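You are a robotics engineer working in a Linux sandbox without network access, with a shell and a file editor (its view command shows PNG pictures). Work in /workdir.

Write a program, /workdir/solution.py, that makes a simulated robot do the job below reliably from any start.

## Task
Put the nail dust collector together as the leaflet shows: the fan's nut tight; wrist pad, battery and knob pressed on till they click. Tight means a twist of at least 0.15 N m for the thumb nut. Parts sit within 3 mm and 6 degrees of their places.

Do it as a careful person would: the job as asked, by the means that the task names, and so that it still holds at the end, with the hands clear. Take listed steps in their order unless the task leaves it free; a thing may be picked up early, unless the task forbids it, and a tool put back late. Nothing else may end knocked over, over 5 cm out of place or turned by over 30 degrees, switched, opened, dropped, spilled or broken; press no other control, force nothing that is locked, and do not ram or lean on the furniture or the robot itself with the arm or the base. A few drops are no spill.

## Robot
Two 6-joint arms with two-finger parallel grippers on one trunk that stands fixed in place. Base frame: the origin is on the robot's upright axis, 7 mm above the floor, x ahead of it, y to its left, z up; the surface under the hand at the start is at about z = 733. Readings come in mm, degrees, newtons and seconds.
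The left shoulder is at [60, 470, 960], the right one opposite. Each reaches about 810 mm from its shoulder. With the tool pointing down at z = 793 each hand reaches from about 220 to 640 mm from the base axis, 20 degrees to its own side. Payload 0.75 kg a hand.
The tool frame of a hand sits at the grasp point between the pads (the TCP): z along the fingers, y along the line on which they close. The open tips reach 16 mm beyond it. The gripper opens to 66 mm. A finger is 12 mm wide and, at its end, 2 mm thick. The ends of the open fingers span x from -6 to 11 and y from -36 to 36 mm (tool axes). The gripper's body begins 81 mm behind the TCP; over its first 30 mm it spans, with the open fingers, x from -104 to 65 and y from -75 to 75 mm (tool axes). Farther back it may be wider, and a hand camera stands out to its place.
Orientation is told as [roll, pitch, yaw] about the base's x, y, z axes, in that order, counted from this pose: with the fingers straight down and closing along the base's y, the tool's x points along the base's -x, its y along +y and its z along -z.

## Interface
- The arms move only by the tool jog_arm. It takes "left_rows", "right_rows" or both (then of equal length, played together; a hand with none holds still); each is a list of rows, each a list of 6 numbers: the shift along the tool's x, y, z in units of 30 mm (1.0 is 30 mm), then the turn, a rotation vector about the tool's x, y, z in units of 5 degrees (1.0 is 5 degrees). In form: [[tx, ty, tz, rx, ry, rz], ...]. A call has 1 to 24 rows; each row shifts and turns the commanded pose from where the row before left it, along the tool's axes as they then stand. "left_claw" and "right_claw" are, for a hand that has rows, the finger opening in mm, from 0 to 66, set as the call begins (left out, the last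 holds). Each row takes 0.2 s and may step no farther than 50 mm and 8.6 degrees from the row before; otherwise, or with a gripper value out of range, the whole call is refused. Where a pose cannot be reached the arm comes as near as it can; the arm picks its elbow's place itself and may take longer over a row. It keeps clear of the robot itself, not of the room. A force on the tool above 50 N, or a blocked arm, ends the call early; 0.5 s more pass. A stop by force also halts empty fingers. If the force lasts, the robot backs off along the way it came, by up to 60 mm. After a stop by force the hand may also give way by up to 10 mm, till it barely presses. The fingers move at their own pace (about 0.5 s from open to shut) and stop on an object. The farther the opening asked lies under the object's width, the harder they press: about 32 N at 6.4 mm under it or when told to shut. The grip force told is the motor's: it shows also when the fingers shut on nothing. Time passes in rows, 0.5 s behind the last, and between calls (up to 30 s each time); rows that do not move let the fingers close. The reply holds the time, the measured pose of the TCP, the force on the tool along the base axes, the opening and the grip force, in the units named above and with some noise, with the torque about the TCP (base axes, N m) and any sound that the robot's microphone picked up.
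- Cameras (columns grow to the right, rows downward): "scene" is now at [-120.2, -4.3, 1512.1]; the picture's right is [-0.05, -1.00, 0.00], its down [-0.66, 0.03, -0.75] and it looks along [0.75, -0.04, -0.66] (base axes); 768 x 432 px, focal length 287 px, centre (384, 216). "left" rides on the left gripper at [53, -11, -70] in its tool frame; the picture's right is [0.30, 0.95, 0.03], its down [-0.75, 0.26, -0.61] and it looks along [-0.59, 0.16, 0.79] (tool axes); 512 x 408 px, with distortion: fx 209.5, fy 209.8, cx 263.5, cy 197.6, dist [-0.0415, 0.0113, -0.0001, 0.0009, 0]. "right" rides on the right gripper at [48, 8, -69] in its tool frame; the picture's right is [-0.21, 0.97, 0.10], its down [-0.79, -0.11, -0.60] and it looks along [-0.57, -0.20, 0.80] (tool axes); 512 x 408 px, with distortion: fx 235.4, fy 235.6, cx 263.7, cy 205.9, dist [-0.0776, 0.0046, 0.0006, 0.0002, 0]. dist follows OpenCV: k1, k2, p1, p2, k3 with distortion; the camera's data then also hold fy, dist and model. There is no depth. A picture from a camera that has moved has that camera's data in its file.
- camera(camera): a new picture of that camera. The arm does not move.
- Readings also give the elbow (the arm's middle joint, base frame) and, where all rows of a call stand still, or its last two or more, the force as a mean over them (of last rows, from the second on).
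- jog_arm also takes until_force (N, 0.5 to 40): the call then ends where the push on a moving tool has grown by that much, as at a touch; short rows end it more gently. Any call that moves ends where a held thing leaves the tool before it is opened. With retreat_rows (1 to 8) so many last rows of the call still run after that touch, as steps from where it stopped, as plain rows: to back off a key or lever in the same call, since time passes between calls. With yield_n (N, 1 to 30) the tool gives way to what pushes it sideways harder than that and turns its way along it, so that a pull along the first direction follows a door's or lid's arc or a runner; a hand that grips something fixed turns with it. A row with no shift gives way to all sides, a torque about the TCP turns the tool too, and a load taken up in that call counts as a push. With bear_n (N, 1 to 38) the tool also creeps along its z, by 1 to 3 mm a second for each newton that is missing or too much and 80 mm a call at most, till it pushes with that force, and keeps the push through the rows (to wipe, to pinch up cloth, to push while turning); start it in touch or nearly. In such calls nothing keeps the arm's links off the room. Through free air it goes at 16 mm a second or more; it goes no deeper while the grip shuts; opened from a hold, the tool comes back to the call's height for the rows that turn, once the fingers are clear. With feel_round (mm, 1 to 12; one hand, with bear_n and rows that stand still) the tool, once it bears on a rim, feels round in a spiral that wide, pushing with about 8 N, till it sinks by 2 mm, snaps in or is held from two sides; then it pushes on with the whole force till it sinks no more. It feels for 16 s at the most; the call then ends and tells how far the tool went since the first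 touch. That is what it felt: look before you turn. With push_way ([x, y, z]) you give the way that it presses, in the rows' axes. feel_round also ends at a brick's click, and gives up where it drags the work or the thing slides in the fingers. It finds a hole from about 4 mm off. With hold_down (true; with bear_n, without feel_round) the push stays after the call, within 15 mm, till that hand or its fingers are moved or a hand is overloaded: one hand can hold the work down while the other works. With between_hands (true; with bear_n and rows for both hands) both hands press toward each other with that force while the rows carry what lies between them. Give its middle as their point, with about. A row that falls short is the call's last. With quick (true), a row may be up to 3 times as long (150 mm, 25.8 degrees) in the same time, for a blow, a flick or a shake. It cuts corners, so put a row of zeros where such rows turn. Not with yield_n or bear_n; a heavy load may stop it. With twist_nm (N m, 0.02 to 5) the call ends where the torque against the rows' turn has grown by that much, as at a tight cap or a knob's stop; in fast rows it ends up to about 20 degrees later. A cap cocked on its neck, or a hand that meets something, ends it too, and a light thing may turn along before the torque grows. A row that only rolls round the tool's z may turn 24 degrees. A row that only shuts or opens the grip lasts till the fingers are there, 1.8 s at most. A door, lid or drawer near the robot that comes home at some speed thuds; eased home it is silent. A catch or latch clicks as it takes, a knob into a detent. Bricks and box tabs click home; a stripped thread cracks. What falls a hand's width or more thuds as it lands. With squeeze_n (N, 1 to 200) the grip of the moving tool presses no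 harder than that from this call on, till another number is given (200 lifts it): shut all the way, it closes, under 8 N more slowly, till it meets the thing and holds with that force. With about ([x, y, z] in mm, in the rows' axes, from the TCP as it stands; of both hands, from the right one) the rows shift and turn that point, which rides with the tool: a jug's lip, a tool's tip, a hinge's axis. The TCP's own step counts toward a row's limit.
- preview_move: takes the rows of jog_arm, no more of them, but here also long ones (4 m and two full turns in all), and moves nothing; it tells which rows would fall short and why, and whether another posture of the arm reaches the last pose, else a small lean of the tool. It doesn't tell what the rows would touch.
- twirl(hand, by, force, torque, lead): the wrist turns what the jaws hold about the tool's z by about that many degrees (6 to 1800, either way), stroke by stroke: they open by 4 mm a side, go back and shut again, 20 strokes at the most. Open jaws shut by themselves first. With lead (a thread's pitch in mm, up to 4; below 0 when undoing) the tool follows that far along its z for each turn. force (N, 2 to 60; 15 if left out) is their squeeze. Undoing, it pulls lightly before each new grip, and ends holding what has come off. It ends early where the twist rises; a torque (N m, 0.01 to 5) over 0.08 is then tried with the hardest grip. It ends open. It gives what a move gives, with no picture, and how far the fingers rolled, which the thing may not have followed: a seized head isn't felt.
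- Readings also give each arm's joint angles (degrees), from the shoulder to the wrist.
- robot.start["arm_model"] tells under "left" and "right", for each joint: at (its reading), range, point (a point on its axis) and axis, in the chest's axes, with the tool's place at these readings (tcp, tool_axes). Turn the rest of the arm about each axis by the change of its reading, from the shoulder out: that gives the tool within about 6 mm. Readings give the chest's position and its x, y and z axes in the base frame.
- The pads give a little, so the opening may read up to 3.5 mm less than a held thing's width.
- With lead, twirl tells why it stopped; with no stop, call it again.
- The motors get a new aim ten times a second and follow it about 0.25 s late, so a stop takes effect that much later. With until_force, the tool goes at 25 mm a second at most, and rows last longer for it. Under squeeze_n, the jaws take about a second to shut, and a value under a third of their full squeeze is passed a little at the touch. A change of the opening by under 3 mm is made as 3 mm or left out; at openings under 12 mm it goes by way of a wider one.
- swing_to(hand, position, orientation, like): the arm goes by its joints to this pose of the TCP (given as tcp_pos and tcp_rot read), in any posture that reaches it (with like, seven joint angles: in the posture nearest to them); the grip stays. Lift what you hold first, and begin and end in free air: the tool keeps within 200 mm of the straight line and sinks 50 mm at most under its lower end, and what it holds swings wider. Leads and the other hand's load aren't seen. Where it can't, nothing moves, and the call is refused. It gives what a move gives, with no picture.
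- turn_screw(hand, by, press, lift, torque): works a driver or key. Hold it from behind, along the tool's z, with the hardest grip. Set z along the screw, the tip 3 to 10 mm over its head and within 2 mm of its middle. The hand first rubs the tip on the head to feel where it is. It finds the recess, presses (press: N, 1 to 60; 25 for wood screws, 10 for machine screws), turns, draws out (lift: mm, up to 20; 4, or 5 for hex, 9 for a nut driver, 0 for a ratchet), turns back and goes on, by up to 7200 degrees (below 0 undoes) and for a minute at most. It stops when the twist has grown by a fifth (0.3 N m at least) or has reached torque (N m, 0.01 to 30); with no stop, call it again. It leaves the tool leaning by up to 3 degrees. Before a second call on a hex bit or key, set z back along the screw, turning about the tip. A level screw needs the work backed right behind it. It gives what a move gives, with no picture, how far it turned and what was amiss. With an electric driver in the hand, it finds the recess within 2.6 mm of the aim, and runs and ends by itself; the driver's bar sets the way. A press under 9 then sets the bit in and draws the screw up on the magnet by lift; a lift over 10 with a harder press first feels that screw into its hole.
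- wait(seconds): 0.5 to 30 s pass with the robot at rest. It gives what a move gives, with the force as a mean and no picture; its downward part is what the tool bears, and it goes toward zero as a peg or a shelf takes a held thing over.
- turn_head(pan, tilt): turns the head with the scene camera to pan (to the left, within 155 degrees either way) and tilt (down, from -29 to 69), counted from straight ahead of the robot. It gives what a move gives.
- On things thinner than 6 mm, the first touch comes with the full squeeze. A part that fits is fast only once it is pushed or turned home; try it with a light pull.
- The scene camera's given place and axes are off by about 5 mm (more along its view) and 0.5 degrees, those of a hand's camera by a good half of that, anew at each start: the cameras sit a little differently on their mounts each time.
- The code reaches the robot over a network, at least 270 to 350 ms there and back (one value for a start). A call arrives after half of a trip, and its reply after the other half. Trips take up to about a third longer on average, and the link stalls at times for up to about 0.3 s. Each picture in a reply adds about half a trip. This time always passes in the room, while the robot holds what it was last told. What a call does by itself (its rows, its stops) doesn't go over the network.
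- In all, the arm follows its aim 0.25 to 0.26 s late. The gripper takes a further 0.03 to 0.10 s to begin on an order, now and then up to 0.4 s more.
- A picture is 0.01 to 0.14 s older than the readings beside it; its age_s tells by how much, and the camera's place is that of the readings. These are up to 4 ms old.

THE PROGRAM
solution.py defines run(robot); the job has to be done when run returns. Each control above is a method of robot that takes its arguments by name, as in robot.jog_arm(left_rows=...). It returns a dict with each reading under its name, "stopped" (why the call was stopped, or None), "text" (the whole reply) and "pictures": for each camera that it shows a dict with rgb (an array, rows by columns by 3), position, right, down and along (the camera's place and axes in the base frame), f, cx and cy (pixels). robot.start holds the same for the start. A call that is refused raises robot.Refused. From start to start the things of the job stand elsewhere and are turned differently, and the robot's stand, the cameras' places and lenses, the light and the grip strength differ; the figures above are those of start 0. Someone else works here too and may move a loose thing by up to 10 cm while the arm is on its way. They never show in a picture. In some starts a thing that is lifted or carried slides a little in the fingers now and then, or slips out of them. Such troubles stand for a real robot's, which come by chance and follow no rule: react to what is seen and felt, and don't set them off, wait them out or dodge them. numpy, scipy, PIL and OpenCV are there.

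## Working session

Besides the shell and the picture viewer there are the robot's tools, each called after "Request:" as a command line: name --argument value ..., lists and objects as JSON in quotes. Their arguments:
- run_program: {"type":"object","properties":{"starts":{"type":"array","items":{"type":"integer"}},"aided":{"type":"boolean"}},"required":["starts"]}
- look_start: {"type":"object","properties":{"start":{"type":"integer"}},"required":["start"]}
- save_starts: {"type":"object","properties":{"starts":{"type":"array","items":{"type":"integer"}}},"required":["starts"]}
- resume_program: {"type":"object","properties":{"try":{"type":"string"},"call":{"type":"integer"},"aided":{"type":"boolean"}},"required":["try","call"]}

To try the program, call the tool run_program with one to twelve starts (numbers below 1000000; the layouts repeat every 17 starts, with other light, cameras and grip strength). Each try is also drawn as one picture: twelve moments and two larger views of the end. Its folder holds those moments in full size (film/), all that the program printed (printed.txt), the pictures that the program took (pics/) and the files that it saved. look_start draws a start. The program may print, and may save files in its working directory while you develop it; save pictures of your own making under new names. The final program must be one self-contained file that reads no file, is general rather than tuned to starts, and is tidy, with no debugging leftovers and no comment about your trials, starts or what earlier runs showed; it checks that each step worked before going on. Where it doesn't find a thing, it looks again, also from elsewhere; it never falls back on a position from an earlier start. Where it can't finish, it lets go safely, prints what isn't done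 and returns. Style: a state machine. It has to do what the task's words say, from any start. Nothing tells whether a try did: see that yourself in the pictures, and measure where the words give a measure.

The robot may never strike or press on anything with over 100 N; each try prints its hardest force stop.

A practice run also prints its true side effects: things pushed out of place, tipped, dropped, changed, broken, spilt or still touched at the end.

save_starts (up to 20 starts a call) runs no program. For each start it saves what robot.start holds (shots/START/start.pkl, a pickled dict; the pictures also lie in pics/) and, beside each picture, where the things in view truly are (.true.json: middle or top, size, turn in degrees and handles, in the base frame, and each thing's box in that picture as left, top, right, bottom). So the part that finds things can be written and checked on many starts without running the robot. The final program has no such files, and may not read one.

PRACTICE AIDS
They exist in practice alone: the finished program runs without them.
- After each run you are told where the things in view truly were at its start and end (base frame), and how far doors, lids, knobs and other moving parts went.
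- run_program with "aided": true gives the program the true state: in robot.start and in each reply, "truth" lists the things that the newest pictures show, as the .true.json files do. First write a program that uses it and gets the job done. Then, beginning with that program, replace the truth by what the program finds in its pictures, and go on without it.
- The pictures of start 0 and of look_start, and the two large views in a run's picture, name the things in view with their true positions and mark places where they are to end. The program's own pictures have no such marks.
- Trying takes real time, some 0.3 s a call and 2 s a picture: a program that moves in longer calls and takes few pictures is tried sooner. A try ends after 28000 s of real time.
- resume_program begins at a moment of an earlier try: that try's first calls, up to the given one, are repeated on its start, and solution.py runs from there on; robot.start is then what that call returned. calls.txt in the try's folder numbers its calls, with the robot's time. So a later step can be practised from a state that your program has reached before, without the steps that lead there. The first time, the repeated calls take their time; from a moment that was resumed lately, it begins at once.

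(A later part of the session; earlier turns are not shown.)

```bash
cd /workdir; cat src/d_vision.py
```

```text
# ---------------------------------------------------------------- pictures

Fit = namedtuple('Fit', 'pose share count information')


class Picture:
    def __init__(self, shot, pose):
        self.rgb = cv2.GaussianBlur(np.asarray(shot['rgb'], np.float32), (0, 0), 0.6)
        self.focal = np.array([shot['f'], shot.get('fy', shot['f'])])
        self.centre = np.array([shot['cx'], shot['cy']])
        self.lens = shot.get('dist', np.zeros(5))
        self.pose = pose
        self.covered = np.zeros(self.rgb.shape[:2], np.uint8)

    @property
    def eye(self):
        return self.pose[:3, 3]

    def pixels(self, points):
        local = place(inverse(self.pose), points)
        depth = np.maximum(local[..., 2], 1.0)
        x, y = local[..., 0] / depth, local[..., 1] / depth
        k1, k2, p1, p2, k3 = self.lens
        r2 = np.minimum(x * x + y * y, 3.5)
        swell = 1 + r2 * (k1 + r2 * (k2 + r2 * k3)) + np.clip(2 * (p1 * y + p2 * x), -0.02, 0.02)
        return np.stack([x * swell + p2 * r2, y * swell + p1 * r2], -1) * self.focal + self.centre

    def shows(self, pixels):
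        size = np.array(self.covered.shape[::-1])
        cells = np.clip(np.rint(pixels), 0, size - 1).astype(int)
        return ((pixels > 3) & (pixels < size - 4)).all(-1) & (self.covered[cells[..., 1], cells[..., 0]] == 0)

    def cover(self, points):
        """Marks the convex hull of the points as a part of the picture that tells nothing."""
        hull = cv2.convexHull(np.clip(self.pixels(points), -2e4, 2e4).astype(np.int32))
        cv2.fillConvexPoly(self.covered, hull, 1)
        cv2.polylines(self.covered, [hull], True, 1, 7)

    def colours(self, pixels, image=None):
        return cv2.remap(self.rgb if image is None else image, pixels.astype(np.float32), None, cv2.INTER_CUBIC,
                         borderMode=cv2.BORDER_REPLICATE)

    def edges(self, shape, pose, reach, screens=()):
        """For each edge point in view: where it is, how its image moves across the edge with it,
        how far off (in pixels, within reach) the picture's edge lies, and how clear that edge is."""
        points, tangents, tints = shape.seen_from(pose, self.eye)
        shown = self.shows(self.pixels(points))
        for screen, at in screens:
            shown &= ~screen.hides(place(inverse(at), points), place(inverse(at), self.eye))
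        points, tangents, tints = points[shown], tangents[shown], tints[shown]
        if not len(points):
            return points, points, np.zeros(0), np.zeros(0)
        pixels = self.pixels(points)
        along = unit(self.pixels(points + 0.5 * tangents) - pixels)
        across = np.c_[-along[:, 1], along[:, 0]]
        slopes = ((self.pixels(points[:, None] + 0.1 * np.eye(3)) - pixels[:, None]) * across[:, None]).sum(2) * 10
        steps = np.arange(-reach - 1, reach + 1.01, 0.5)
        track = pixels[:, None] + across[:, None] * steps[:, None]
        profile = sum(self.colours(track + along[:, None] * side) for side in (-1.2, 0, 1.2)) / 3
        contrast = np.sqrt(((profile[:, 2:] - profile[:, :-2]) ** 2).mean(2))
        change = log_colour(profile[:, :-4]) - log_colour(profile[:, 4:])
        before, middle, after, steps = contrast[:, :-2], contrast[:, 1:-1], contrast[:, 2:], steps[2:-2]
        fitting = (tints == ANY)[:, None] | ((change * TINTS[tints][:, None]).sum(2) > 0.08 * length(change))
        merit = np.sqrt(middle) * np.exp(-0.8 * (steps / reach) ** 2) * (fitting & (middle >= before) & (middle > after))
        best = np.arange(len(points)), merit.argmax(1)
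        bend = np.minimum(before[best] - 2 * middle[best] + after[best], -1e-6)
        offsets = steps[best[1]] + 0.25 * np.clip((before[best] - after[best]) / bend, -1, 1)
        return points, slopes, offsets, np.clip((middle[best] - 1.5) / 7, 0, 1) * (merit[best] > 0)

    def plan_view(self, low, high, pitch, height):
        """Log colours of a level plane on a grid over x (rows) and y (columns), and where it is in view."""
        grid = np.stack(np.meshgrid(np.arange(low[0], high[0], pitch), np.arange(low[1], high[1], pitch), [height],
                                    indexing='ij'), -1)[:, :, 0]
        blur = 0.4 * pitch * self.focal[0] / length(grid.mean((0, 1)) - self.eye)
        pixels = self.pixels(grid)
        return log_colour(self.colours(pixels, cv2.GaussianBlur(self.rgb, (0, 0), blur))), self.shows(pixels)


def log_colour(rgb):
    return np.log(np.maximum(rgb, 0) + 14)


def fit(shape, pose, pictures, slack, reaches=(8, 6, 4, 3, 2, 2), screens=(), pivot=None):
    """Moves the pose till the shape's edges lie on those in the pictures.

    slack tells how far it may be off along and about the axes of the pivot."""
    pivot = shift(*pose[:3, 3]) if pivot is None else pivot
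    stiffness = np.diag(2.0 / np.square(slack))
    local, step = inverse(pivot) @ pose, np.zeros(6)
    for reach in reaches:
        found = [picture.edges(shape, pose, reach, screens) for picture in pictures]
        points, slopes, offsets, clarity = (np.concatenate(column) for column in zip(*found))
        if len(points) < 10:
            return Fit(pose, 0.0, 0, np.zeros((6, 6)))
        levers = points - place(pivot, step[:3])
        jacobian = np.c_[slopes @ pivot[:3, :3], np.radians(np.cross(levers, slopes)) @ pivot[:3, :3]]
        for power in (1, 2, 2):
            weights = clarity / (1 + (offsets / (0.25 * reach + 0.2)) ** 2) ** power
            information = jacobian.T @ (jacobian * weights[:, None])
            change = np.linalg.solve(information + stiffness, jacobian.T @ (weights * offsets) - stiffness @ step)
            step, offsets = step + change, offsets - jacobian @ change
        pose = pivot @ nudge(step) @ local
    return Fit(pose, float(np.mean((np.abs(offsets) < 0.8) & (clarity > 0.1))), len(points), information)


def best_fit(shape, guesses, picture, slack, screens=()):
    return max((fit(shape, guess, [picture], slack, (10, 8, 6, 4, 3, 2, 2), screens) for guess in guesses),
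               key=lambda match: match.count * (match.share - 0.35))


class EdgeMaps:
    """How well the edges of a picture, laid on level planes, agree with each direction and tint."""

    def __init__(self, picture, low, high, pitch):
        self.picture, self.window = picture, (low, high, pitch)
        self.gradients, self.fields, self.maps = {}, {}, {}

    def gradient(self, height):
        if height not in self.gradients:
            colours, shown = self.picture.plan_view(*self.window, height)
            colours = cv2.GaussianBlur(colours, (0, 0), 0.7)
            shown = cv2.erode(shown.astype(np.uint8), np.ones((3, 3)))[..., None]
            self.gradients[height] = [cv2.Sobel(colours, -1, i, 1 - i, scale=0.25) * shown for i in (0, 1)]
        return self.gradients[height]

    def field(self, height, tint):
        if (height, tint) not in self.fields:
            x, y = self.gradient(height)
            if tint == ANY:
                xx, xy, yy = (x * x).sum(2), (x * y).sum(2), (y * y).sum(2)
                x, y, size = xx - yy, 2 * xy, xx + yy + 0.02
            else:
                x, y = x @ TINTS[tint], y @ TINTS[tint]
                size = np.sqrt(x * x + y * y + 0.01)
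            self.fields[height, tint] = x / size, y / size
        return self.fields[height, tint]

    def response(self, height, tint, direction):
        if (height, tint, direction) not in self.maps:
            angle = math.radians(direction) * (2 if tint == ANY else 1)
            x, y = self.field(height, tint)
            self.maps[height, tint, direction] = x * math.cos(angle) + y * math.sin(angle)
        return self.maps[height, tint, direction]


def search(picture, shape, rest, period, centre, span, count, floor=0.0):
    """Likely poses (with scores, best first) of a shape that lies as rest tells within span of the centre."""
    size = length(place(rest, shape.cloud())[:, :2]).max()
    far = length(picture.eye - [*centre[:2], 0]) / picture.focal[0]
    pitch = max(0.7 * far, min(3.5, 1.0 + size / 50))
    centre, cells = np.array(centre[:2], float), (2 * np.ones(2) * span / pitch).astype(int) + 1
    rim = int((size + 25) / pitch)
    low = centre - (cells // 2 + rim) * pitch
    maps = EdgeMaps(picture, low, low + (cells + 2 * rim + 0.5) * pitch, pitch)
    best, best_yaw = np.full(cells, -1, np.float32), np.zeros(cells, np.float32)
    for yaw in np.linspace(0, period, int(math.radians(period) * size / pitch / 2.2) + 1, endpoint=False):
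        points, tangents, tints = shape.seen_from(shift(*centre, floor) @ turn(z=yaw) @ rest, picture.eye)
        chosen = np.linspace(0, len(points) - 1, min(len(points), 110)).astype(int)
        points, tangents, tints = points[chosen], tangents[chosen], tints[chosen]
        rays = (points - picture.eye) / (points - picture.eye)[:, 2:]
        heights = np.rint(points[:, 2:] / 10) * 10
        corners = np.clip(np.rint(((points + rays * (heights - points[:, 2:]))[:, :2] - centre) / pitch) + rim, 0, 2 * rim)
        tangents = tangents - rays * tangents[:, 2:]
        directions = np.rint(np.degrees(np.arctan2(tangents[:, 0], -tangents[:, 1])) / 20) % 18 * 20
        score = np.zeros(cells, np.float32)
        for (row, column), *kind in zip(corners.astype(int), heights[:, 0], tints, directions):
            score += maps.response(*kind)[row:row + cells[0], column:column + cells[1]]
        score /= len(points)
        best_yaw[score > best] = yaw
        best = np.maximum(best, score)
    found = []
    for _ in range(count):
        cell = np.unravel_index(best.argmax(), best.shape)
        found.append((float(best[cell]), shift(*(low + (np.array(cell) + rim) * pitch), floor) @ turn(z=best_yaw[cell]) @ rest))
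        cv2.circle(best, (int(cell[1]), int(cell[0])), int(max(12, size / 3) / pitch), -1, -1)
    return found
```

```bash
cd /workdir; cat src/e_calibration.py src/f_arm.py
```

```text
# ---------------------------------------------------------------- the arms' geometry

SHOULDERS = {'left': np.array([60.0, 470.0, 960.1]), 'right': np.array([60.0, -470.0, 960.1])}
UPPER_ARM, ELBOW_OFFSET, FOREARM, HAND = 300.0, 59.55, 300.0, 199.8
JOINT_RANGE = np.array([[-150, -95, 24, -120, 14, -172], [150, 66, 165, 120, 121, 172]])


def spin(axis, angle):
    """The rotation matrix about the x (0), y (1) or z (2) axis."""
    cos, sin = math.cos(math.radians(angle)), math.sin(math.radians(angle))
    return np.array((((1, 0, 0), (0, cos, -sin), (0, sin, cos)), ((cos, 0, sin), (0, 1, 0), (-sin, 0, cos)),
                     ((cos, -sin, 0), (sin, cos, 0), (0, 0, 1)))[axis])


def forward(side, joints):
    """The tool's pose in the base frame, as the motors reckon it."""
    axes = spin(2, joints[0]) @ spin(1, joints[1])
    point = SHOULDERS[side] + axes @ (ELBOW_OFFSET, 0, UPPER_ARM)
    axes = axes @ spin(1, joints[2] - 90)
    point = point + axes[:, 0] * FOREARM
    axes = axes @ spin(0, joints[3]) @ spin(1, joints[4]) @ spin(0, joints[5])
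    pose = shift(*(point + axes[:, 0] * HAND))
    pose[:3, :3] = axes[:, ::-1] * (-1, 1, 1)
    return pose


def backward(side, poses):
    """The joint angles for which forward() gives these poses; out of reach, the elbow comes out straight."""
    wrist = poses[..., :3, 3] - poses[..., :3, 2] * HAND - SHOULDERS[side]
    reach, upper = length(wrist), math.hypot(ELBOW_OFFSET, UPPER_ARM)
    rise = 90 - arccos(wrist[..., 2] / reach)
    shoulder = bearing((ELBOW_OFFSET, UPPER_ARM)) - rise - arccos((upper ** 2 + reach ** 2 - FOREARM ** 2) / (2 * upper * reach))
    dip = arccos((FOREARM ** 2 + reach ** 2 - upper ** 2) / (2 * FOREARM * reach)) - rise
    outward = unit(wrist * (1, 1, 0))
    along = outward * np.cos(np.radians(dip))[..., None] - UP * np.sin(np.radians(dip))[..., None]
    across = np.cross(UP, outward)
    hand = np.stack([along, across, np.cross(along, across)], -2) @ poses[..., :3, :3]
    return np.stack([bearing((wrist[..., 0], wrist[..., 1])), shoulder, 90 + dip - shoulder,
                     bearing((-hand[..., 2, 2], hand[..., 1, 2])), arccos(hand[..., 0, 2]),
                     bearing((-hand[..., 0, 0], hand[..., 0, 1]))], -1)


def leeway(joints):
    """How far the joint that is nearest to an end of its working range is from it."""
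    return np.minimum(joints - JOINT_RANGE[0], JOINT_RANGE[1] - joints).min(-1)


def read_pose(position, angles):
    pose = shift(*position)
    pose[:3, :3] = spin(2, angles[2]) @ spin(1, angles[1]) @ spin(0, angles[0]) * (-1, 1, -1)
    return pose


def pose_angles(pose):
    axes = pose[:3, :3] * (-1, 1, -1)
    return [bearing((axes[2, 2], axes[2, 1])), arccos(axes[2, 0]) - 90, bearing(axes[:, 0])]


def shot_pose(shot):
    left, _, right = np.linalg.svd(np.c_[shot['right'], shot['down'], shot['along']])
    pose = shift(*shot['position'])
    pose[:3, :3] = left @ right
    return pose


def finger_hulls(opening):
    """Convex pieces of both fingers, as points in the tool's frame."""
    sections = [np.array([(x, y, z) for x in (x0, x1) for y in (y0, y1)]) for z, x0, x1, y0, y1 in FINGER]
    pieces = [np.vstack(pair) for pair in zip(sections, sections[1:])]
    pieces.append(lattice((0, 10, -55), (22, 44, -31), 100))
    return [(piece + (0, opening / 2, 0)) * (1, side, 1) for piece in pieces for side in (-1, 1)]


def finger_shape(opening):
    shape = Shape()
    for side in (-1, 1):
        corners = (np.array([(-20.3, 5.3, -35), (-1.7, 0.1, TIP), (7.85, 0.1, TIP), (7.85, 2.9, TIP), (15, 19, -20)])
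                   + (0, opening / 2, 0)) * (1, side, 1)
        for ends, count in zip(zip(corners, corners[1:]), (24, 6, 2, 20)):
            shape.line(*ends[::-side], count, DARK)
    return shape


Sighting = namedtuple('Sighting', 'side joints seen root stay')


class Calibration:
    """Ties both arms to the work frame: the base frame, set down on the table and scaled to the parts' models.

    Each arm's stand, joint zeros and camera mount are fitted to what its camera sees of its own fingers and of
    the collector's base."""
    MIDDLE = (450.0, 0.0)
    ARM_SLACK = np.array([7, 7, 5, .5, .5, .9, .2, .5, .5, 2.5, 2.5, 2.5, 3, 3, 4, .3, .3, .3])

    def __init__(self, start):
        self.mounts = {side: inverse(read_pose(start[side + '_tcp_pos'], start[side + '_tcp_rot']))
                       @ shot_pose(start['pictures'][side]) for side in SHOULDERS}
        self.sightings, self.stays = [], []
        self.adopt(np.zeros(38))

    def adopt(self, values):
        """Takes over the unknowns, each given in units of its own uncertainty."""
        self.values = values
        self.table, self.scale = 735 + 12 * values[0], 1 + 0.03 * values[1]
        errors = dict(zip(SHOULDERS, values[2:38].reshape(2, 18) * self.ARM_SLACK))
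        self.stand = {side: shift(*at) @ nudge(errors[side][:6]) @ shift(*-at) for side, at in SHOULDERS.items()}
        self.zeros = {side: errors[side][6:12] for side in SHOULDERS}
        self.mount = {side: self.mounts[side] @ nudge(errors[side][12:]) for side in SHOULDERS}
        self.bases = [pose @ nudge(step * 20) for pose, step in zip(self.stays, values[38:].reshape(-1, 6))]

    def to_work(self, pose):
        return shift(*self.MIDDLE) @ scaled(inverse(shift(*self.MIDDLE, self.table)) @ pose, 1 / self.scale)

    def tool(self, side, joints):
        return self.to_work(self.stand[side] @ forward(side, joints + self.zeros[side]))

    def camera(self, side, tool):
        return tool @ scaled(self.mount[side], 1 / self.scale)

    def joints(self, side, tools):
        """The joint readings at which the tool is at these poses."""
        poses = shift(*self.MIDDLE, self.table) @ scaled(inverse(shift(*self.MIDDLE)) @ tools, self.scale)
        return backward(side, inverse(self.stand[side]) @ poses) - self.zeros[side]

    def misfit(self, values):
        self.adopt(values)
        parts = [values] + [(base[2, 3] / 0.5, base[2, 0] / 0.003, base[2, 1] / 0.003) for base in self.bases]
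        for side, joints, seen, root, stay in self.sightings:
            expected = (inverse(self.mount[side]) if stay is None
                        else inverse(self.camera(side, self.tool(side, joints))) @ self.bases[stay])
            parts.append(root @ between(seen, expected))
        return np.concatenate(parts)

    def solve(self):
        values = np.r_[self.values, np.zeros(38 + 6 * len(self.stays) - len(self.values))]
        for tolerance in (1e3, 10, 3, 3):
            misfit = self.misfit(values)
            jacobian = np.stack([self.misfit(values + step) - misfit for step in np.eye(len(values)) * 1e-3], 1) / 1e-3
            weighted = jacobian.T / (1 + (misfit / tolerance) ** 2)
            values = values - np.linalg.solve(weighted @ jacobian, weighted @ misfit)
        self.adopt(values)

    def note(self, side, joints, picture, found, stay):
        spread = 0.5 * np.linalg.inv(found.information + 1e-4 * np.eye(6)) + np.diag([0.3] * 3 + [0.15] * 3) ** 2
        root = np.linalg.cholesky(np.linalg.inv(spread)).T
        self.sightings.append(Sighting(side, joints, inverse(picture.pose) @ found.pose, root, stay))

    def add_fingers(self, side, shot, opening):
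        picture = Picture(shot, self.mount[side])
        found = fit(finger_shape(opening), np.eye(4), [picture], (3, 3, 4, .6, .6, .6), (20, 14, 10, 7, 4, 3, 2),
                    pivot=picture.pose)
        if found.share > 0.5:
            found = fit(finger_shape(opening), found.pose, [picture], (2, 2, 2, 1, 1, 1), (2,))
            self.note(side, None, picture, found, None)
        return found

    def add_base(self, side, joints, picture, found):
        """A base that is not where the earlier sightings put it has been moved, and gets a pose of its own."""
        known = sum(sighting.side == side and sighting.stay is not None for sighting in self.sightings)
        if not self.stays or length(between(self.bases[-1], found.pose)[:2]) > (45, 20, 10, 6)[min(known, 3)]:
            self.stays.append(found.pose)
        self.note(side, joints, picture, found, len(self.stays) - 1)
        self.solve()

    def picture(self, side, joints, shot, opening):
        tool = self.tool(side, joints)
        picture = Picture(shot, self.camera(side, tool))
        for hull in finger_hulls(opening):
            picture.cover(place(tool, hull / self.scale))
        return picture


# ---------------------------------------------------------------- moving an arm

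class Setback(Exception):
    """A step that did not work out, and from which the job can go on another way."""


class Arm:
    """Drives one arm by its joints.

    The joints stick and rest off their aim. Coming in along the same short run-up makes that offset (lag)
    repeat, so that it can be measured and aimed off; and a joint that is left alone stays where it is."""
    RUN_UP = np.array([0.8, -4.2, -1.5, 1.3, 1.3, 1.3])
    SCATTER = np.array([0.1, 0.15, 0.2, 0.1, 0.13, 0.13])  # by how much a joint misses after its run-up
    SINKING = np.array([0.0, 0.25, 0.55, 0.1, -0.25, -0.1])  # where the joints rest from their aim after a small move down
    STIFFNESS = np.array([4.5, 4.5, 5.0, 2.0, 2.0, 2.0])  # N m per degree

    def __init__(self, robot, side, calibration):
        self.robot, self.side, self.calibration = robot, side, calibration
        self.home = backward(side, shift(300, 450 * np.sign(SHOULDERS[side][1]), 1050) @ turn(y=180))
        self.lags = np.array([self.trail(self.home, -self.RUN_UP)] * 2)
        self.clicked = False
        self.first_shot = robot.start['pictures'][side]
        self.read(robot.start)
        self.lose_aim()

    def read(self, reply):
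        self.joints = backward(self.side, read_pose(reply[self.side + '_tcp_pos'], reply[self.side + '_tcp_rot']))
        self.opening = max(0.0, reply[self.side + '_grip_width'])
        self.force = np.array(reply[self.side + '_wrist_force'])
        self.clicked |= any(sound in reply['text'].partition('heard')[2] for sound in ('click', 'snap'))

    def lose_aim(self):
        """After a move that ended by itself, the pose that the motors aim at is only roughly known."""
        self.aim, self.aim_known = self.joints, False

    @property
    def tool(self):
        return self.calibration.tool(self.side, self.joints)

    def solve(self, tools):
        return self.calibration.joints(self.side, tools)

    def shot(self):
        return self.robot.camera(camera=self.side)['pictures'][self.side]

    def look(self):
        return self.calibration.picture(self.side, self.joints, self.shot(), self.opening)

    def swing(self, joints):
        pose, sign = forward(self.side, joints), -np.sign(SHOULDERS[self.side][1])
        self.read(self.robot.swing_to(hand=self.side, position=pose[:3, 3].tolist(), orientation=np.array(pose_angles(pose)).tolist(),
                                      like=np.insert(joints * (sign, 1, 1, sign, 1, sign), 2, 0).tolist()))
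        self.aim, self.aim_known = joints, True
        if np.abs(self.joints - joints).max() > 6:
            self.lose_aim()
            raise Setback('the arm did not get there')

    def jog(self, rows, **options):
        reply = self.robot.jog_arm(**{self.side + '_rows': rows}, **options)
        self.read(reply)
        return reply

    def follow(self, waypoints, pace=30.0, opening=None, pause=1):
        """Moves the aim through these joint angles by at most `pace` mm a row."""
        poses = [forward(self.side, self.aim)]
        for start, end in zip([self.aim] + waypoints, waypoints):
            for count in itertools.count(1):
                leg = [forward(self.side, joints) for joints in np.linspace(start, end, count + 1)]
                steps = np.array([between(*pair) for pair in zip(leg, leg[1:])])
                if length(steps[:, :3]).max() <= pace and length(steps[:, 3:]).max() <= 8.4:
                    break
            poses += leg[1:]
        rows = [(between(*pair) / (30, 30, 30, 5, 5, 5)).tolist() for pair in zip(poses, poses[1:])] + [[0.0] * 6] * pause
        claw = {} if opening is None else {self.side + '_claw': float(np.clip(opening, 0, 66))}
        for first in range(0, len(rows), 24):
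            reply = self.jog(rows[first:first + 24], **claw)
            if reply['stopped'] or 'out of reach' in reply['text']:
                self.lose_aim()
                raise Setback(reply['stopped'] or 'out of reach')
        self.aim = ([self.aim] + waypoints)[-1]

    def grip(self, opening):
        self.follow([], opening=opening, pause=5)

    def slide(self, vector, pace=8.0):
        """Moves the tool along a straight line."""
        shares = np.linspace(0, 1, math.ceil(length(vector) / 20) + 1)[1:]
        self.glide([self.solve(shift(*np.multiply(vector, share)) @ self.tool) for share in shares], pace)

    def trail(self, joints, heading):
        """About how far the joints rest from their aim after a move in these directions."""
        reach = length((forward(self.side, joints)[:3, 3] - SHOULDERS[self.side])[:2])
        return np.where(np.less(heading, 0), (0.15, reach / 205, 1.0, 0.15, 0.3, 0.15), (-0.15, 0.3, -0.1, -0.25, -0.25, -0.15))

    def glide(self, waypoints, pace=8.0, opening=None):
        """Takes the joints themselves through the waypoints, with the aim running ahead of them."""
        aims, at = [], self.joints
        offset = np.clip(at - self.aim, self.trail(at, 1), self.trail(at, -1))
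        for goal in np.clip(waypoints, JOINT_RANGE[0] - 2, JOINT_RANGE[1] + 2):
            before, offset = offset, np.where(np.abs(goal - at) > 0.15, self.trail(goal, goal - at), offset)
            aims += [at - offset] * int(np.abs(offset - before).max() > 0.35) + [goal - offset]
            at = goal
        self.follow(aims, pace, opening)

    def motion(self, point):
        """For each joint, how a degree of it shifts a point that rides with the tool, and turns the tool."""
        local = inverse(self.tool) @ shift(*point)
        return np.array([between(shift(*point), self.calibration.tool(self.side, self.joints + step) @ local)
                         for step in np.eye(6) * 0.1]) * 10

    def settle(self, goal, point, tolerance):
        """Corrects the joints that promise most, again and again, till the tool is at the goal.

        tolerance: how far the point may be off sideways and in height, and the tool in tilt and in yaw."""
        scale, local = np.array(tolerance)[[0, 0, 1, 2, 2, 3]], inverse(goal) @ shift(*point)
        for attempt in range(12):
            miss = between(shift(*point), self.tool @ local) / scale
            if length(miss) < 1 + attempt / 10:
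                break
            slopes, options = (self.motion((self.tool @ local)[:3, 3]) / scale).T, []
            for moved in np.array([*itertools.product((0, 1), (0,), *[(0, 1)] * 4), (1,) * 6][1:]):
                change = -np.linalg.pinv(slopes * moved) @ miss
                options.append((length(miss + slopes @ change) ** 2 + np.square(slopes * moved * self.SCATTER).sum() / 2, moved, change))
            _, moved, change = min(options, key=lambda option: option[0])
            lag = self.lags[moved[1]]
            aim = np.where(moved, self.joints + change - lag, self.aim)
            self.follow([aim + self.RUN_UP * moved * share for share in ((1, 1, 0.6, 0.25, 0) if moved[1] else (1, 1, -0.15, 0))])
            lag += np.clip(self.joints - aim - lag, -0.5, 0.5) * moved * 0.4
            note('  moved', ''.join(map(str, moved)), between(shift(*point), self.tool @ local))  #DEV
        note('settled', attempt, miss * scale)  #DEV

    def creep(self, vector, point):
        """Shifts a point that rides with the tool a little way down or aside, by the shoulder and the wrist alone."""
        change = np.linalg.pinv(self.motion(point)[:, [0, 1, 2, 5]].T * (0, 1, 0, 1, 1, 1)) @ (*vector, 0)
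        self.follow([self.joints + change + np.clip(change, -0.2, 0.2) * (0, 0, 0, 1, 1, 1) - self.SINKING], 5)

    def descend(self, goal, point, tolerance, height, overshoot):
        """Settles that high over the goal, on the arc along which the shoulder then takes the point there."""
        local = place(inverse(goal), point)
        self.glide([self.solve(shift(z=height + 14) @ goal)], 5)
        way = self.motion(place(self.tool, local))[1, :3]
        way /= way[2]
        self.settle(shift(*way * height) @ goal, point + way * height, tolerance)
        self.creep(way * (point[2] - overshoot - place(self.tool, local)[2]), place(self.tool, local))

    def feel_round(self):
        reply = self.jog([[0.0] * 6] * 4, bear_n=5, feel_round=4, push_way=(-self.tool[2, :3]).tolist())
        note('feel', self.force, reply['text'].split('head pan')[1][20:].replace('\n', ' | ')[:150])  #DEV
        self.relax()

    def relax(self):
        self.swing(self.joints - (self.trail(self.joints, 1) + self.trail(self.joints, -1)) / 2)

    def roll(self, angle, step=24.0, **options):
        """Turns the last joint alone to that angle; tells whether it got there without a stop."""
        count = math.ceil(abs(angle - self.aim[5]) / step + 0.01)
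        reply = self.jog([[0.0] * 5 + [float(angle - self.aim[5]) / count / 5]] * count, **options)
        note('roll', angle, options, self.joints[5], np.array(reply[self.side + '_moment']) * 100, self.opening, reply['text'].split('head pan')[1][20:].replace('\n', ' | ')[:150]) if options else None  #DEV
        self.aim = np.r_[self.aim[:5], angle]
        if reply['stopped']:
            self.relax()
        return not reply['stopped']

    def strain(self, force, point):
        """Aims so that the tool, where it now is, pushes straight down with that force at a point in its own frame."""
        motion = self.motion(place(self.tool, point))[:, 2]
        slack = self.trail(self.joints, -motion) * (np.abs(motion) > 0.7)
        self.follow([self.joints - slack - np.degrees(motion * force) / 1000 / self.STIFFNESS], 3)

    def push(self, point, most, depth=np.inf):
        """Pushes down ever harder, till there is a click or the point has sunk that deep."""
        floor = place(self.tool, point)[2] - depth
        first = place(self.tool, point)  #DEV
        for force in range(6, most + 1, 5):
            if self.clicked or place(self.tool, point)[2] < floor:
                break
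            self.strain(force, point)
            note('  push', force, self.force, place(self.tool, point) - first, self.clicked)  #DEV
        self.relax()
```

```bash
cd /workdir; cat src/g_bench.py src/h_planner.py
```

```text
# ---------------------------------------------------------------- the bench

def hand_cloud(opening):
    """Points on the fingers, and round the gripper's body, its camera and the wrist with some room to spare."""
    sections = np.array(FINGER)[::-1]
    finger = [(np.interp(z, sections[:, 0], sections[:, i]), np.interp(z, sections[:, 0], sections[:, j]) + opening / 2, z)
              for z in (TIP, 4, -8, -20, -32, -48, -64) for i in (1, 2) for j in (3, 4)]
    return np.vstack([finger, np.multiply(finger, (1, -1, 1)), lattice((-110, -80, -118), (70, 80, -75), 45),
                      lattice((35, -35, -55), (72, 35, -55), 40), lattice((-45, -45, -240), (45, 45, -160), 90)])


def likely_floor(name):
    return 0.0 if name == 'base' else BOARD / 2


class Bench:
    """Where the things are, and where the table is free."""
    LOW, HIGH, PITCH = np.array([200.0, -640.0]), np.array([840.0, 640.0]), 4.0

    def __init__(self):
        self.poses = {}
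        self.fitted = []
        self.overview = None

    def move(self, name, pose):
        """Notes a new pose; the base and what is fitted to it move as one."""
        change = pose @ np.linalg.inv(self.poses.setdefault(name, pose))
        for other in self.fitted if name in self.fitted else [name]:
            self.poses[other] = change @ self.poses[other]

    def look_of(self, name):
        return ([SHAPES[name]] + [LOOKS[name, other] for other in self.fitted if (name, other) in LOOKS])[-1]

    def others(self, *names):
        return [(SHAPES[name], pose) for name, pose in self.poses.items() if name not in names]

    def clearance(self, frames, cloud, *ignored):
        """For each frame, how far the cloud placed there stays from the table and from the things."""
        points = cloud @ frames[:, :3, :3].swapaxes(1, 2) + frames[:, None, :3, 3]
        least = np.minimum(5 * (points[..., 2].min(1) + HEIGHT_DOUBT), 40)
        for shape, pose in self.others(*ignored):
            corners = place(pose, shape.cloud())
            near = ((points > corners.min(0) - 40) & (points < corners.max(0) + 40)).all(2)
            np.minimum.at(least, np.nonzero(near)[0], shape.distance(place(inverse(pose), points[near])))
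        return least

    def candidates(self, name, screens):
        """Poses at which the overview seems to show the thing, best first, leaving out what the screens explain."""
        shape, found = self.look_of(name), []
        for rest, y in itertools.product(PARTS[name].rests, (-380, 0, 380)):
            for score, pose in search(self.overview, shape, *rest, (520, y), (290, 200), 12, likely_floor(name)):
                inner = place(pose, (shape.cloud() + shape.cloud().mean(0)) / 2)
                ground = inner - (inner - self.overview.eye) * ((inner[:, 2] - 1) / (inner[:, 2] - self.overview.eye[2]))[:, None]
                taken = [screen.hides(place(inverse(at), ground), place(inverse(at), self.overview.eye)) for screen, at in screens]
                if np.mean(np.any(taken, 0)) < 0.5 and self.sample(self.table, pose[:3, 3]):
                    match = fit(shape, pose, [self.overview], (8, 8, 0.1, 0.1, 0.1, 6), (3, 2, 2))
                    found.append((score + 0.3 * match.share + 0.5 * self.sample(self.loose, ground).mean(), match.pose))
        return [pose for _, pose in sorted(found, key=lambda item: -item[0])]

    def survey(self, picture, *kept):
        """Takes in a picture of the scene camera, and seeks in it all but the kept things."""
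        self.overview = picture
        self.map_surfaces()
        self.poses = {name: self.poses[name] for name in (*self.fitted, *kept)}
        self.poses.update(trunk=np.eye(4), leaflet=self.find_leaflet())
        if self.fitted:
            self.follow_collector()
        for name in ('base', 'yellow filter', 'teal filter', 'duct', 'pad', 'battery', 'nut', 'grille', 'rotor', 'knob'):
            found = [] if name in self.poses else self.candidates(name, self.others())
            if found:
                self.poses[name] = found[0]
        self.poses.update({name: self.find_board(name) for name in BOARDS})

    def follow_collector(self):
        """Moves the collector if the overview shows it clearly better somewhere else."""
        known = self.poses['base']
        matches = [fit(self.look_of('base'), pose, [self.overview], (8, 8, 0.1, 0.1, 0.1, 3), (4, 3, 2, 2))
                   for pose in [known] + self.candidates('base', self.others(*self.fitted))[:3]]
        best = max(matches, key=lambda match: match.share)
        note('follow', [round(m.share, 2) for m in matches], between(known, best.pose))  #DEV
        if best.share > matches[0].share + 0.08 and length(between(known, best.pose)) > 15:
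            self.move('base', best.pose)

    def find_board(self, name):
        shape = SHAPES[name]
        guesses = [pose for _, pose in search(self.overview, shape, turn(z=-120), 60, (470, 310 * BOARDS[name]), (140, 200), 4)]
        return max((fit(shape, pose, [self.overview], (30, 30, 0.1, 0.1, 0.1, 8), (4, 3, 2, 2)) for pose in guesses),
                   key=lambda match: match.share * match.count).pose

    def find_leaflet(self):
        shape = SHAPES['leaflet']
        guesses = [pose for y in (-200, 0, 200) for _, pose in search(self.overview, shape, turn(z=-125), 70, (760, y), (170, 110), 2)]
        return max((fit(shape, pose, [self.overview], (30, 30, 3, 0.3, 0.3, 8)) for pose in guesses),
                   key=lambda match: match.share * match.count).pose

    def map_surfaces(self):
        """Sorts the table into bare wood, plain board and loose things, by colour and smoothness."""
        colours, shown = self.overview.plan_view(self.LOW, self.HIGH, self.PITCH, 0)
        colours = cv2.GaussianBlur(colours, (0, 0), 0.7)
        hue = colours - colours.mean(2, keepdims=True)
        warmth = hue[..., 0] - hue[..., 2]
        middle = np.s_[20:-20, 50:-50]
        wood_hue = np.median(hue[middle][warmth[middle] > np.percentile(warmth[middle], 70)], 0)
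        slate_hue = np.median(hue[middle][warmth[middle] < np.percentile(warmth[middle], 40)], 0)
        apart = length(wood_hue - slate_hue)
        self.wood = cv2.morphologyEx(((length(hue - wood_hue) < 0.35 * apart) & shown).astype(np.uint8), cv2.MORPH_OPEN, np.ones((3, 3)))
        _, labels, stats, _ = cv2.connectedComponentsWithStats(self.wood)
        pieces = [label for label in np.unique(labels[middle]) if label and stats[label, cv2.CC_STAT_AREA] > 400]
        self.table = cv2.fillConvexPoly(np.zeros_like(self.wood), cv2.convexHull(np.argwhere(np.isin(labels, pieces))[:, ::-1].copy()), 1)
        rough = cv2.morphologyEx(colours.mean(2), cv2.MORPH_GRADIENT, np.ones((3, 3)))
        self.wood &= self.table
        grey = (length(hue - slate_hue) < 0.25 * apart) & (rough < 0.1)
        self.slate = (grey & (colours.mean(2) < np.median(colours.mean(2)[middle][grey[middle]]) + 0.3)) & self.table
        things = cv2.morphologyEx(self.table & ~self.wood & ~self.slate, cv2.MORPH_OPEN, np.ones((3, 3)))
        _, labels = cv2.connectedComponents(cv2.morphologyEx(things, cv2.MORPH_OPEN, np.ones((9, 9))))
        self.loose = things & ~cv2.dilate(np.isin(labels, labels[-6][labels[-6] > 0]).astype(np.uint8), np.ones((5, 5)))

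    def sample(self, layer, points):
        cells = np.clip(np.rint((points[..., :2] - self.LOW) / self.PITCH), 0, np.array(layer.shape) - 1).astype(int)
        return layer[cells[..., 0], cells[..., 1]]

    def footprint(self, name, shadow=False):
        """The cells that the thing covers; with shadow, also those that it hides from the scene camera."""
        points, eye = place(self.poses[name], SHAPES[name].cloud()), self.overview.eye
        if shadow:
            points = np.vstack([points, eye + (points - eye) * (eye[2] / (eye[2] - points[:, 2:]))])
        hull = cv2.convexHull(np.rint((points[:, :2] - self.LOW) / self.PITCH).astype(np.int32)[:, ::-1].copy())
        return cv2.polylines(cv2.fillConvexPoly(np.zeros_like(self.wood), hull, 1), [hull], True, 1, 6 if shadow else 2)

    def room(self, height, *lifted):
        """For each cell, how far the table (or, at their height, the boards) is free round it once those things are lifted."""
        free = self.wood | self.slate
        for name in sorted(self.poses.keys() - BOARDS.keys(), key=lambda name: name not in lifted):
            free[self.footprint(name, name in lifted) > 0] = name in lifted
        free &= np.any([self.footprint(name) for name in BOARDS], 0) == (height > 0)
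        return cv2.distanceTransform(np.pad(free & self.table, 1), cv2.DIST_L2, 5)[1:-1, 1:-1] * self.PITCH


# ---------------------------------------------------------------- planning

Plan = namedtuple('Plan', 'cost arm grasp lean')
LEANS = (0, -7, 7, -14, 14)
RELAY_COST = 6.0
SMALL_PARTS = ('nut', 'knob', 'battery')
HANDY_PLACES = ((300, 0), (350, 150), (350, -150), (420, 400), (420, -400), (560, 250), (560, -250))


def remoteness(bases):
    """The cost of working on a base at these poses."""
    near, far = np.sort([length((bases @ shift(*FAN))[..., :2, 3] - shoulder[:2]) for shoulder in SHOULDERS.values()], 0)
    return np.maximum(near - 550, 0) / 30 + np.maximum(far - 580, 0) / 40


def dragged(base, pull):
    """The pose of the base after that pull on its shaft; it trails a little."""
    shaft = place(base, (*FAN, 0))
    return shift(*(shaft + pull)) @ turn(z=np.cross(shaft - base[:3, 3], pull)[2] / 400) @ shift(*-shaft) @ base


def open_for(grasp):
    return min(66.0, grasp.width + 19)


def leaning(grasp, lean):
    """The grasp's pose with the closing line out of true by that angle; the part turns as the fingers shut."""
    return grasp.pose @ shift(z=TIP - 5) @ turn(x=lean) @ shift(z=5 - TIP - abs(lean) * grasp.width / 250)


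class Planner:
    """Chooses arms, grasps, places and paths."""

    def __init__(self, arms, bench):
        self.arms, self.bench = arms, bench

    def tool_costs(self, arm, tools, opening, *ignored, rise=45, spare=5):
        """The cost of working with the tool at each pose: endless where it is out of reach or would collide."""
        flat = tools.reshape(-1, 4, 4)
        room = np.minimum(leeway(arm.solve(flat)), leeway(arm.solve(shift(z=rise) @ flat)))
        costs, reached = np.full(len(flat), np.inf), room > spare
        if reached.any():
            gap = self.bench.clearance(flat[reached], hand_cloud(opening), *ignored)
            costs[reached] = np.where(gap > 1, 12 / room[reached] + 3 / np.maximum(gap, 1), np.inf)
        return costs.reshape(tools.shape[:-2])

    def grasp_costs(self, arm, name, poses, choices, leans=(0,), spare=5):
        """Costs by pose of the part, grasp and lean."""
        costs = np.zeros((len(poses), len(choices), len(leans)))
        for width in {grasp.width for grasp in choices}:
            group = [i for i, grasp in enumerate(choices) if grasp.width == width]
            tools = np.array(poses)[:, None, None] @ np.array([[leaning(choices[i], lean) for lean in leans] for i in group])
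            costs[:, group] = self.tool_costs(arm, tools, open_for(choices[group[0]]), name, spare=spare)
        return costs + np.square(leans) / 50

    def seats(self, name):
        part = PARTS[name]
        return [self.bench.poses[part.host] @ part.seat @ turn(z=yaw) for yaw in part.turns]

    def seat_costs(self, arm, name, choices, spare=5):
        """Costs by turn of the seat and grasp."""
        return self.grasp_costs(arm, name, self.seats(name), choices, spare=spare)[..., 0]

    def best_pick(self, name, onward, arms):
        """The cheapest way to take the part, given the cost of going on with each arm and grasp."""
        choices, plans = PARTS[name].grasps, []
        for arm in arms:
            costs = self.grasp_costs(arm, name, [self.bench.poses[name]], choices, LEANS)[0]
            usable = np.flatnonzero(np.isfinite(costs).any(1))
            if len(usable):
                kept = [choices[i] for i in usable]
                costs = costs[usable] + (onward(arm, kept) + [grasp.cost for grasp in kept])[:, None]
                grasp, lean = np.unravel_index(costs.argmin(), costs.shape)
                plans.append(Plan(costs.min(), arm, kept[grasp], LEANS[lean]))
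        return min(plans, key=lambda plan: plan.cost, default=Plan(np.inf, None, None, 0))

    def to_seat(self, name):
        return self.best_pick(name, lambda arm, choices: self.seat_costs(arm, name, choices).min(0), self.arms)

    def to_table(self, name, stops):
        """The cheapest way to take the part to one of the stops, which are pairs of a pose and its cost."""
        poses, costs = [pose for pose, _ in stops], np.array([cost for _, cost in stops])
        return self.best_pick(name, lambda arm, choices: (self.grasp_costs(arm, name, poses, choices)[..., 0] + costs[:, None]).min(0),
                              self.arms if stops else ())

    def margins(self, name, poses, room):
        """For each pose, how much of the surface is free round the part."""
        cloud = place(poses[0], SHAPES[name].cloud())
        corners = cloud[cv2.convexHull(np.rint(cloud[:, :2]).astype(np.int32), returnPoints=False)[:, 0]]
        rim = np.vstack([np.linspace(a, b, int(length(b - a) / 12) + 1, False) for a, b in zip(corners, np.roll(corners, 1, 0))])
        points = place(inverse(poses[0]), np.vstack([rim, (rim[::3] + rim.mean(0)) / 2]))
        return self.bench.sample(room, points @ poses[:, :3, :3].swapaxes(1, 2) + poses[:, None, :3, 3]).min(1)

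    def free_stops(self, name):
        """Free poses for the part on the table or a board, in easy reach of one arm or of both, each with a cost."""
        surfaces = [(self.bench.room(height, name), height, cost) for height, cost in ((0, 0), (BOARD, 1.5))]
        spots, stops = np.array([shift(x, y) for x, y in lattice((240, -480), (660, 480), 15)]), []
        for rest, yaw, (room, height, cost) in itertools.product(PARTS[name].rests, range(0, 360, 20), surfaces):
            poses = spots @ shift(z=height) @ turn(z=yaw) @ rest.pose
            margins = self.margins(name, poses, room)
            poses, costs = poses[margins > 7], cost + 20 / margins[margins > 7]
            for best in {(costs + length(poses[:, :2, 3] - handy) / 80).argmin() for handy in HANDY_PLACES if len(poses)}:
                stops.append((poses[best], costs[best]))
        return stops

    def relay_stops(self, name):
        """Free poses for the part, each with the cost of getting it on to its seat, by way of others if need be."""
        choices, stops = PARTS[name].grasps, self.free_stops(name)
        if not stops:
            return []
        poses, costs = zip(*stops)
        holds = np.array([self.grasp_costs(arm, name, poses, choices, spare=10)[..., 0] for arm in self.arms]).swapaxes(0, 1)
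        onward = np.array([self.seat_costs(arm, name, choices).min(0) for arm in self.arms])
        for _ in range(3):
            totals = (holds + onward + [grasp.cost for grasp in choices]).min((1, 2)) + costs + RELAY_COST
            onward = np.minimum(onward, (holds + totals[:, None, None]).min(0))
        return [(pose, total) for pose, total in zip(poses, totals) if np.isfinite(total)]

    def in_the_way(self, base):
        return [name for name in SMALL_PARTS if name in self.bench.poses and name not in self.bench.fitted
                and SHAPES['base'].distance(place(inverse(base) @ self.bench.poses[name], SHAPES[name].cloud())).min() < 22]

    def nut_turners(self, base, spare=5):
        """The arms that can stand upright over the shaft, the one with most leeway first."""
        tools = base @ shift(*FAN, 62) @ np.array([turn(z=yaw) @ turn(y=180) for yaw in (0, 120, 240)])
        room = {arm: leeway(arm.solve(tools)).max() for arm in self.arms}
        return sorted((arm for arm in room if room[arm] > spare), key=room.get, reverse=True)

    def presser(self, name, point):
        """The arm and the tool's pose, as upright as can be, that put the shut fingertips on the point."""
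        tilts, yaws = lattice((-40, 0), (40, 355), 5).T
        tools = np.array([shift(*point) @ turn(z=yaw) @ turn(y=180 + tilt) @ shift(-PAD_MIDDLE + PAD_HALF * np.clip(tilt / 10, -1, 1), 0, -TIP)
                          for tilt, yaw in zip(tilts, yaws)])
        costs = np.array([self.tool_costs(arm, tools, 0, name, rise=30) + (tilts / 20) ** 2 for arm in self.arms])
        if not np.isfinite(costs.min()):
            raise Setback('no hand reaches it')
        arm, tool = np.unravel_index(costs.argmin(), costs.shape)
        return self.arms[arm], tools[tool]

    def base_stops(self):
        """Free poses to which the base can be slid and at which a hand can turn the nut, the best first."""
        start, room = self.bench.poses['base'], self.bench.room(0, 'base', *SMALL_PARTS)
        pulls = lattice((300, -180, 0), (520, 180, 0), 10) - start[:3, 3] * (1, 1, 0)
        halfway, poses = (np.array([dragged(start, pull * share) for pull in pulls]) for share in (0.5, 1))
        margins = self.margins('base', poses, room)
        costs = 30 / (margins + 1) + 20 / (self.margins('base', halfway, room) + 4) + remoteness(poses) + length(pulls) / 500
        stops = [(poses[i], costs[i] + 3 * len(self.in_the_way(poses[i])))
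                 for i in np.flatnonzero(margins > 3) if self.nut_turners(poses[i], 16)]
        return sorted(stops, key=lambda stop: stop[1])[:60]

    def base_too_far(self):
        """Whether no hand can turn the nut, or the bare base could stand much handier."""
        base = self.bench.poses['base']
        return not self.nut_turners(base, 9) or (
            self.bench.fitted == ['base'] and any(cost < remoteness(base) - 0.5 for _, cost in self.base_stops()))

    def viewpoint(self, arm, point, distance, sideways=0.0, slant=0, rolls=range(-150, 151, 30), tilt=0, cant=0):
        """Cost and joint angles of a pose from which the hand camera has the point in the free part of its picture."""
        aimed = shift(*point) @ turn(z=bearing(point - SHOULDERS[arm.side])) @ turn(x=cant)
        tools = np.array([aimed @ turn(y=180 - lean) @ turn(z=roll) @ shift(0.2 * distance - 37, sideways, -distance)
                          for lean in range(tilt, 70, 5) for roll in rolls])
        joints = arm.solve(tools)
        slants = arccos(unit((tools @ (50, 0, -70, 1))[:, :3] - point)[:, 2])
        costs = self.tool_costs(arm, tools, 66, rise=0) + ((slants - slant) / 20) ** 2 + np.abs(joints - arm.joints).max(1) / 200
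        costs[self.bench.clearance(tools, hand_cloud(66)) < 22] = np.inf
        return costs.min(), joints[costs.argmin()]

    def path(self, arm, goal, cloud, *ignored):
        """Waypoints to the goal's joint angles that keep the cloud round the tool clear, raised and drawn in as needed."""
        lift, tuck = np.array([0, -1, 0, 0, 1, 0]), np.array([0, -1, 1.8, 0, -0.8, 0])
        start, best = arm.joints, (-np.inf, None)
        for first, last, middle in sorted(itertools.product((0, 4, 9, 15), (0, 4, 9, 15), (0, 15, 35)), key=sum):
            corners = [start + lift * first, (start + goal + lift * (first + last)) / 2 + tuck * middle, goal + lift * last]
            corners = [np.clip(joints, *JOINT_RANGE) for joints in corners] + [goal]
            track = np.vstack([np.linspace(a, b, int(np.abs((b - a) / (2, 2, 3, 6, 6, 9)).max()) + 2)
                               for a, b in zip([start] + corners, corners)])
            tools = np.array([arm.calibration.tool(arm.side, joints) for joints in track])
            gaps = self.bench.clearance(tools, cloud, *ignored)
            away = [length((tools - end)[:, :3, 3]) + 40 * length((tools - end)[:, :3, 0]) for end in tools[[0, -1]]]
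            wanted = np.minimum(32, np.minimum(gaps[0] + 0.4 * away[0], gaps[-1] + 0.4 * away[1]) - 3)
            best = max(best, ((gaps - wanted).min(), corners), key=lambda option: option[0])
            if best[0] >= 0:
                break
        note('path', first, last, middle, best[0]) if best[0] < 0 else None  #DEV
        if best[0] < -22:
            raise Setback('no clear path')
        return best[1]
```

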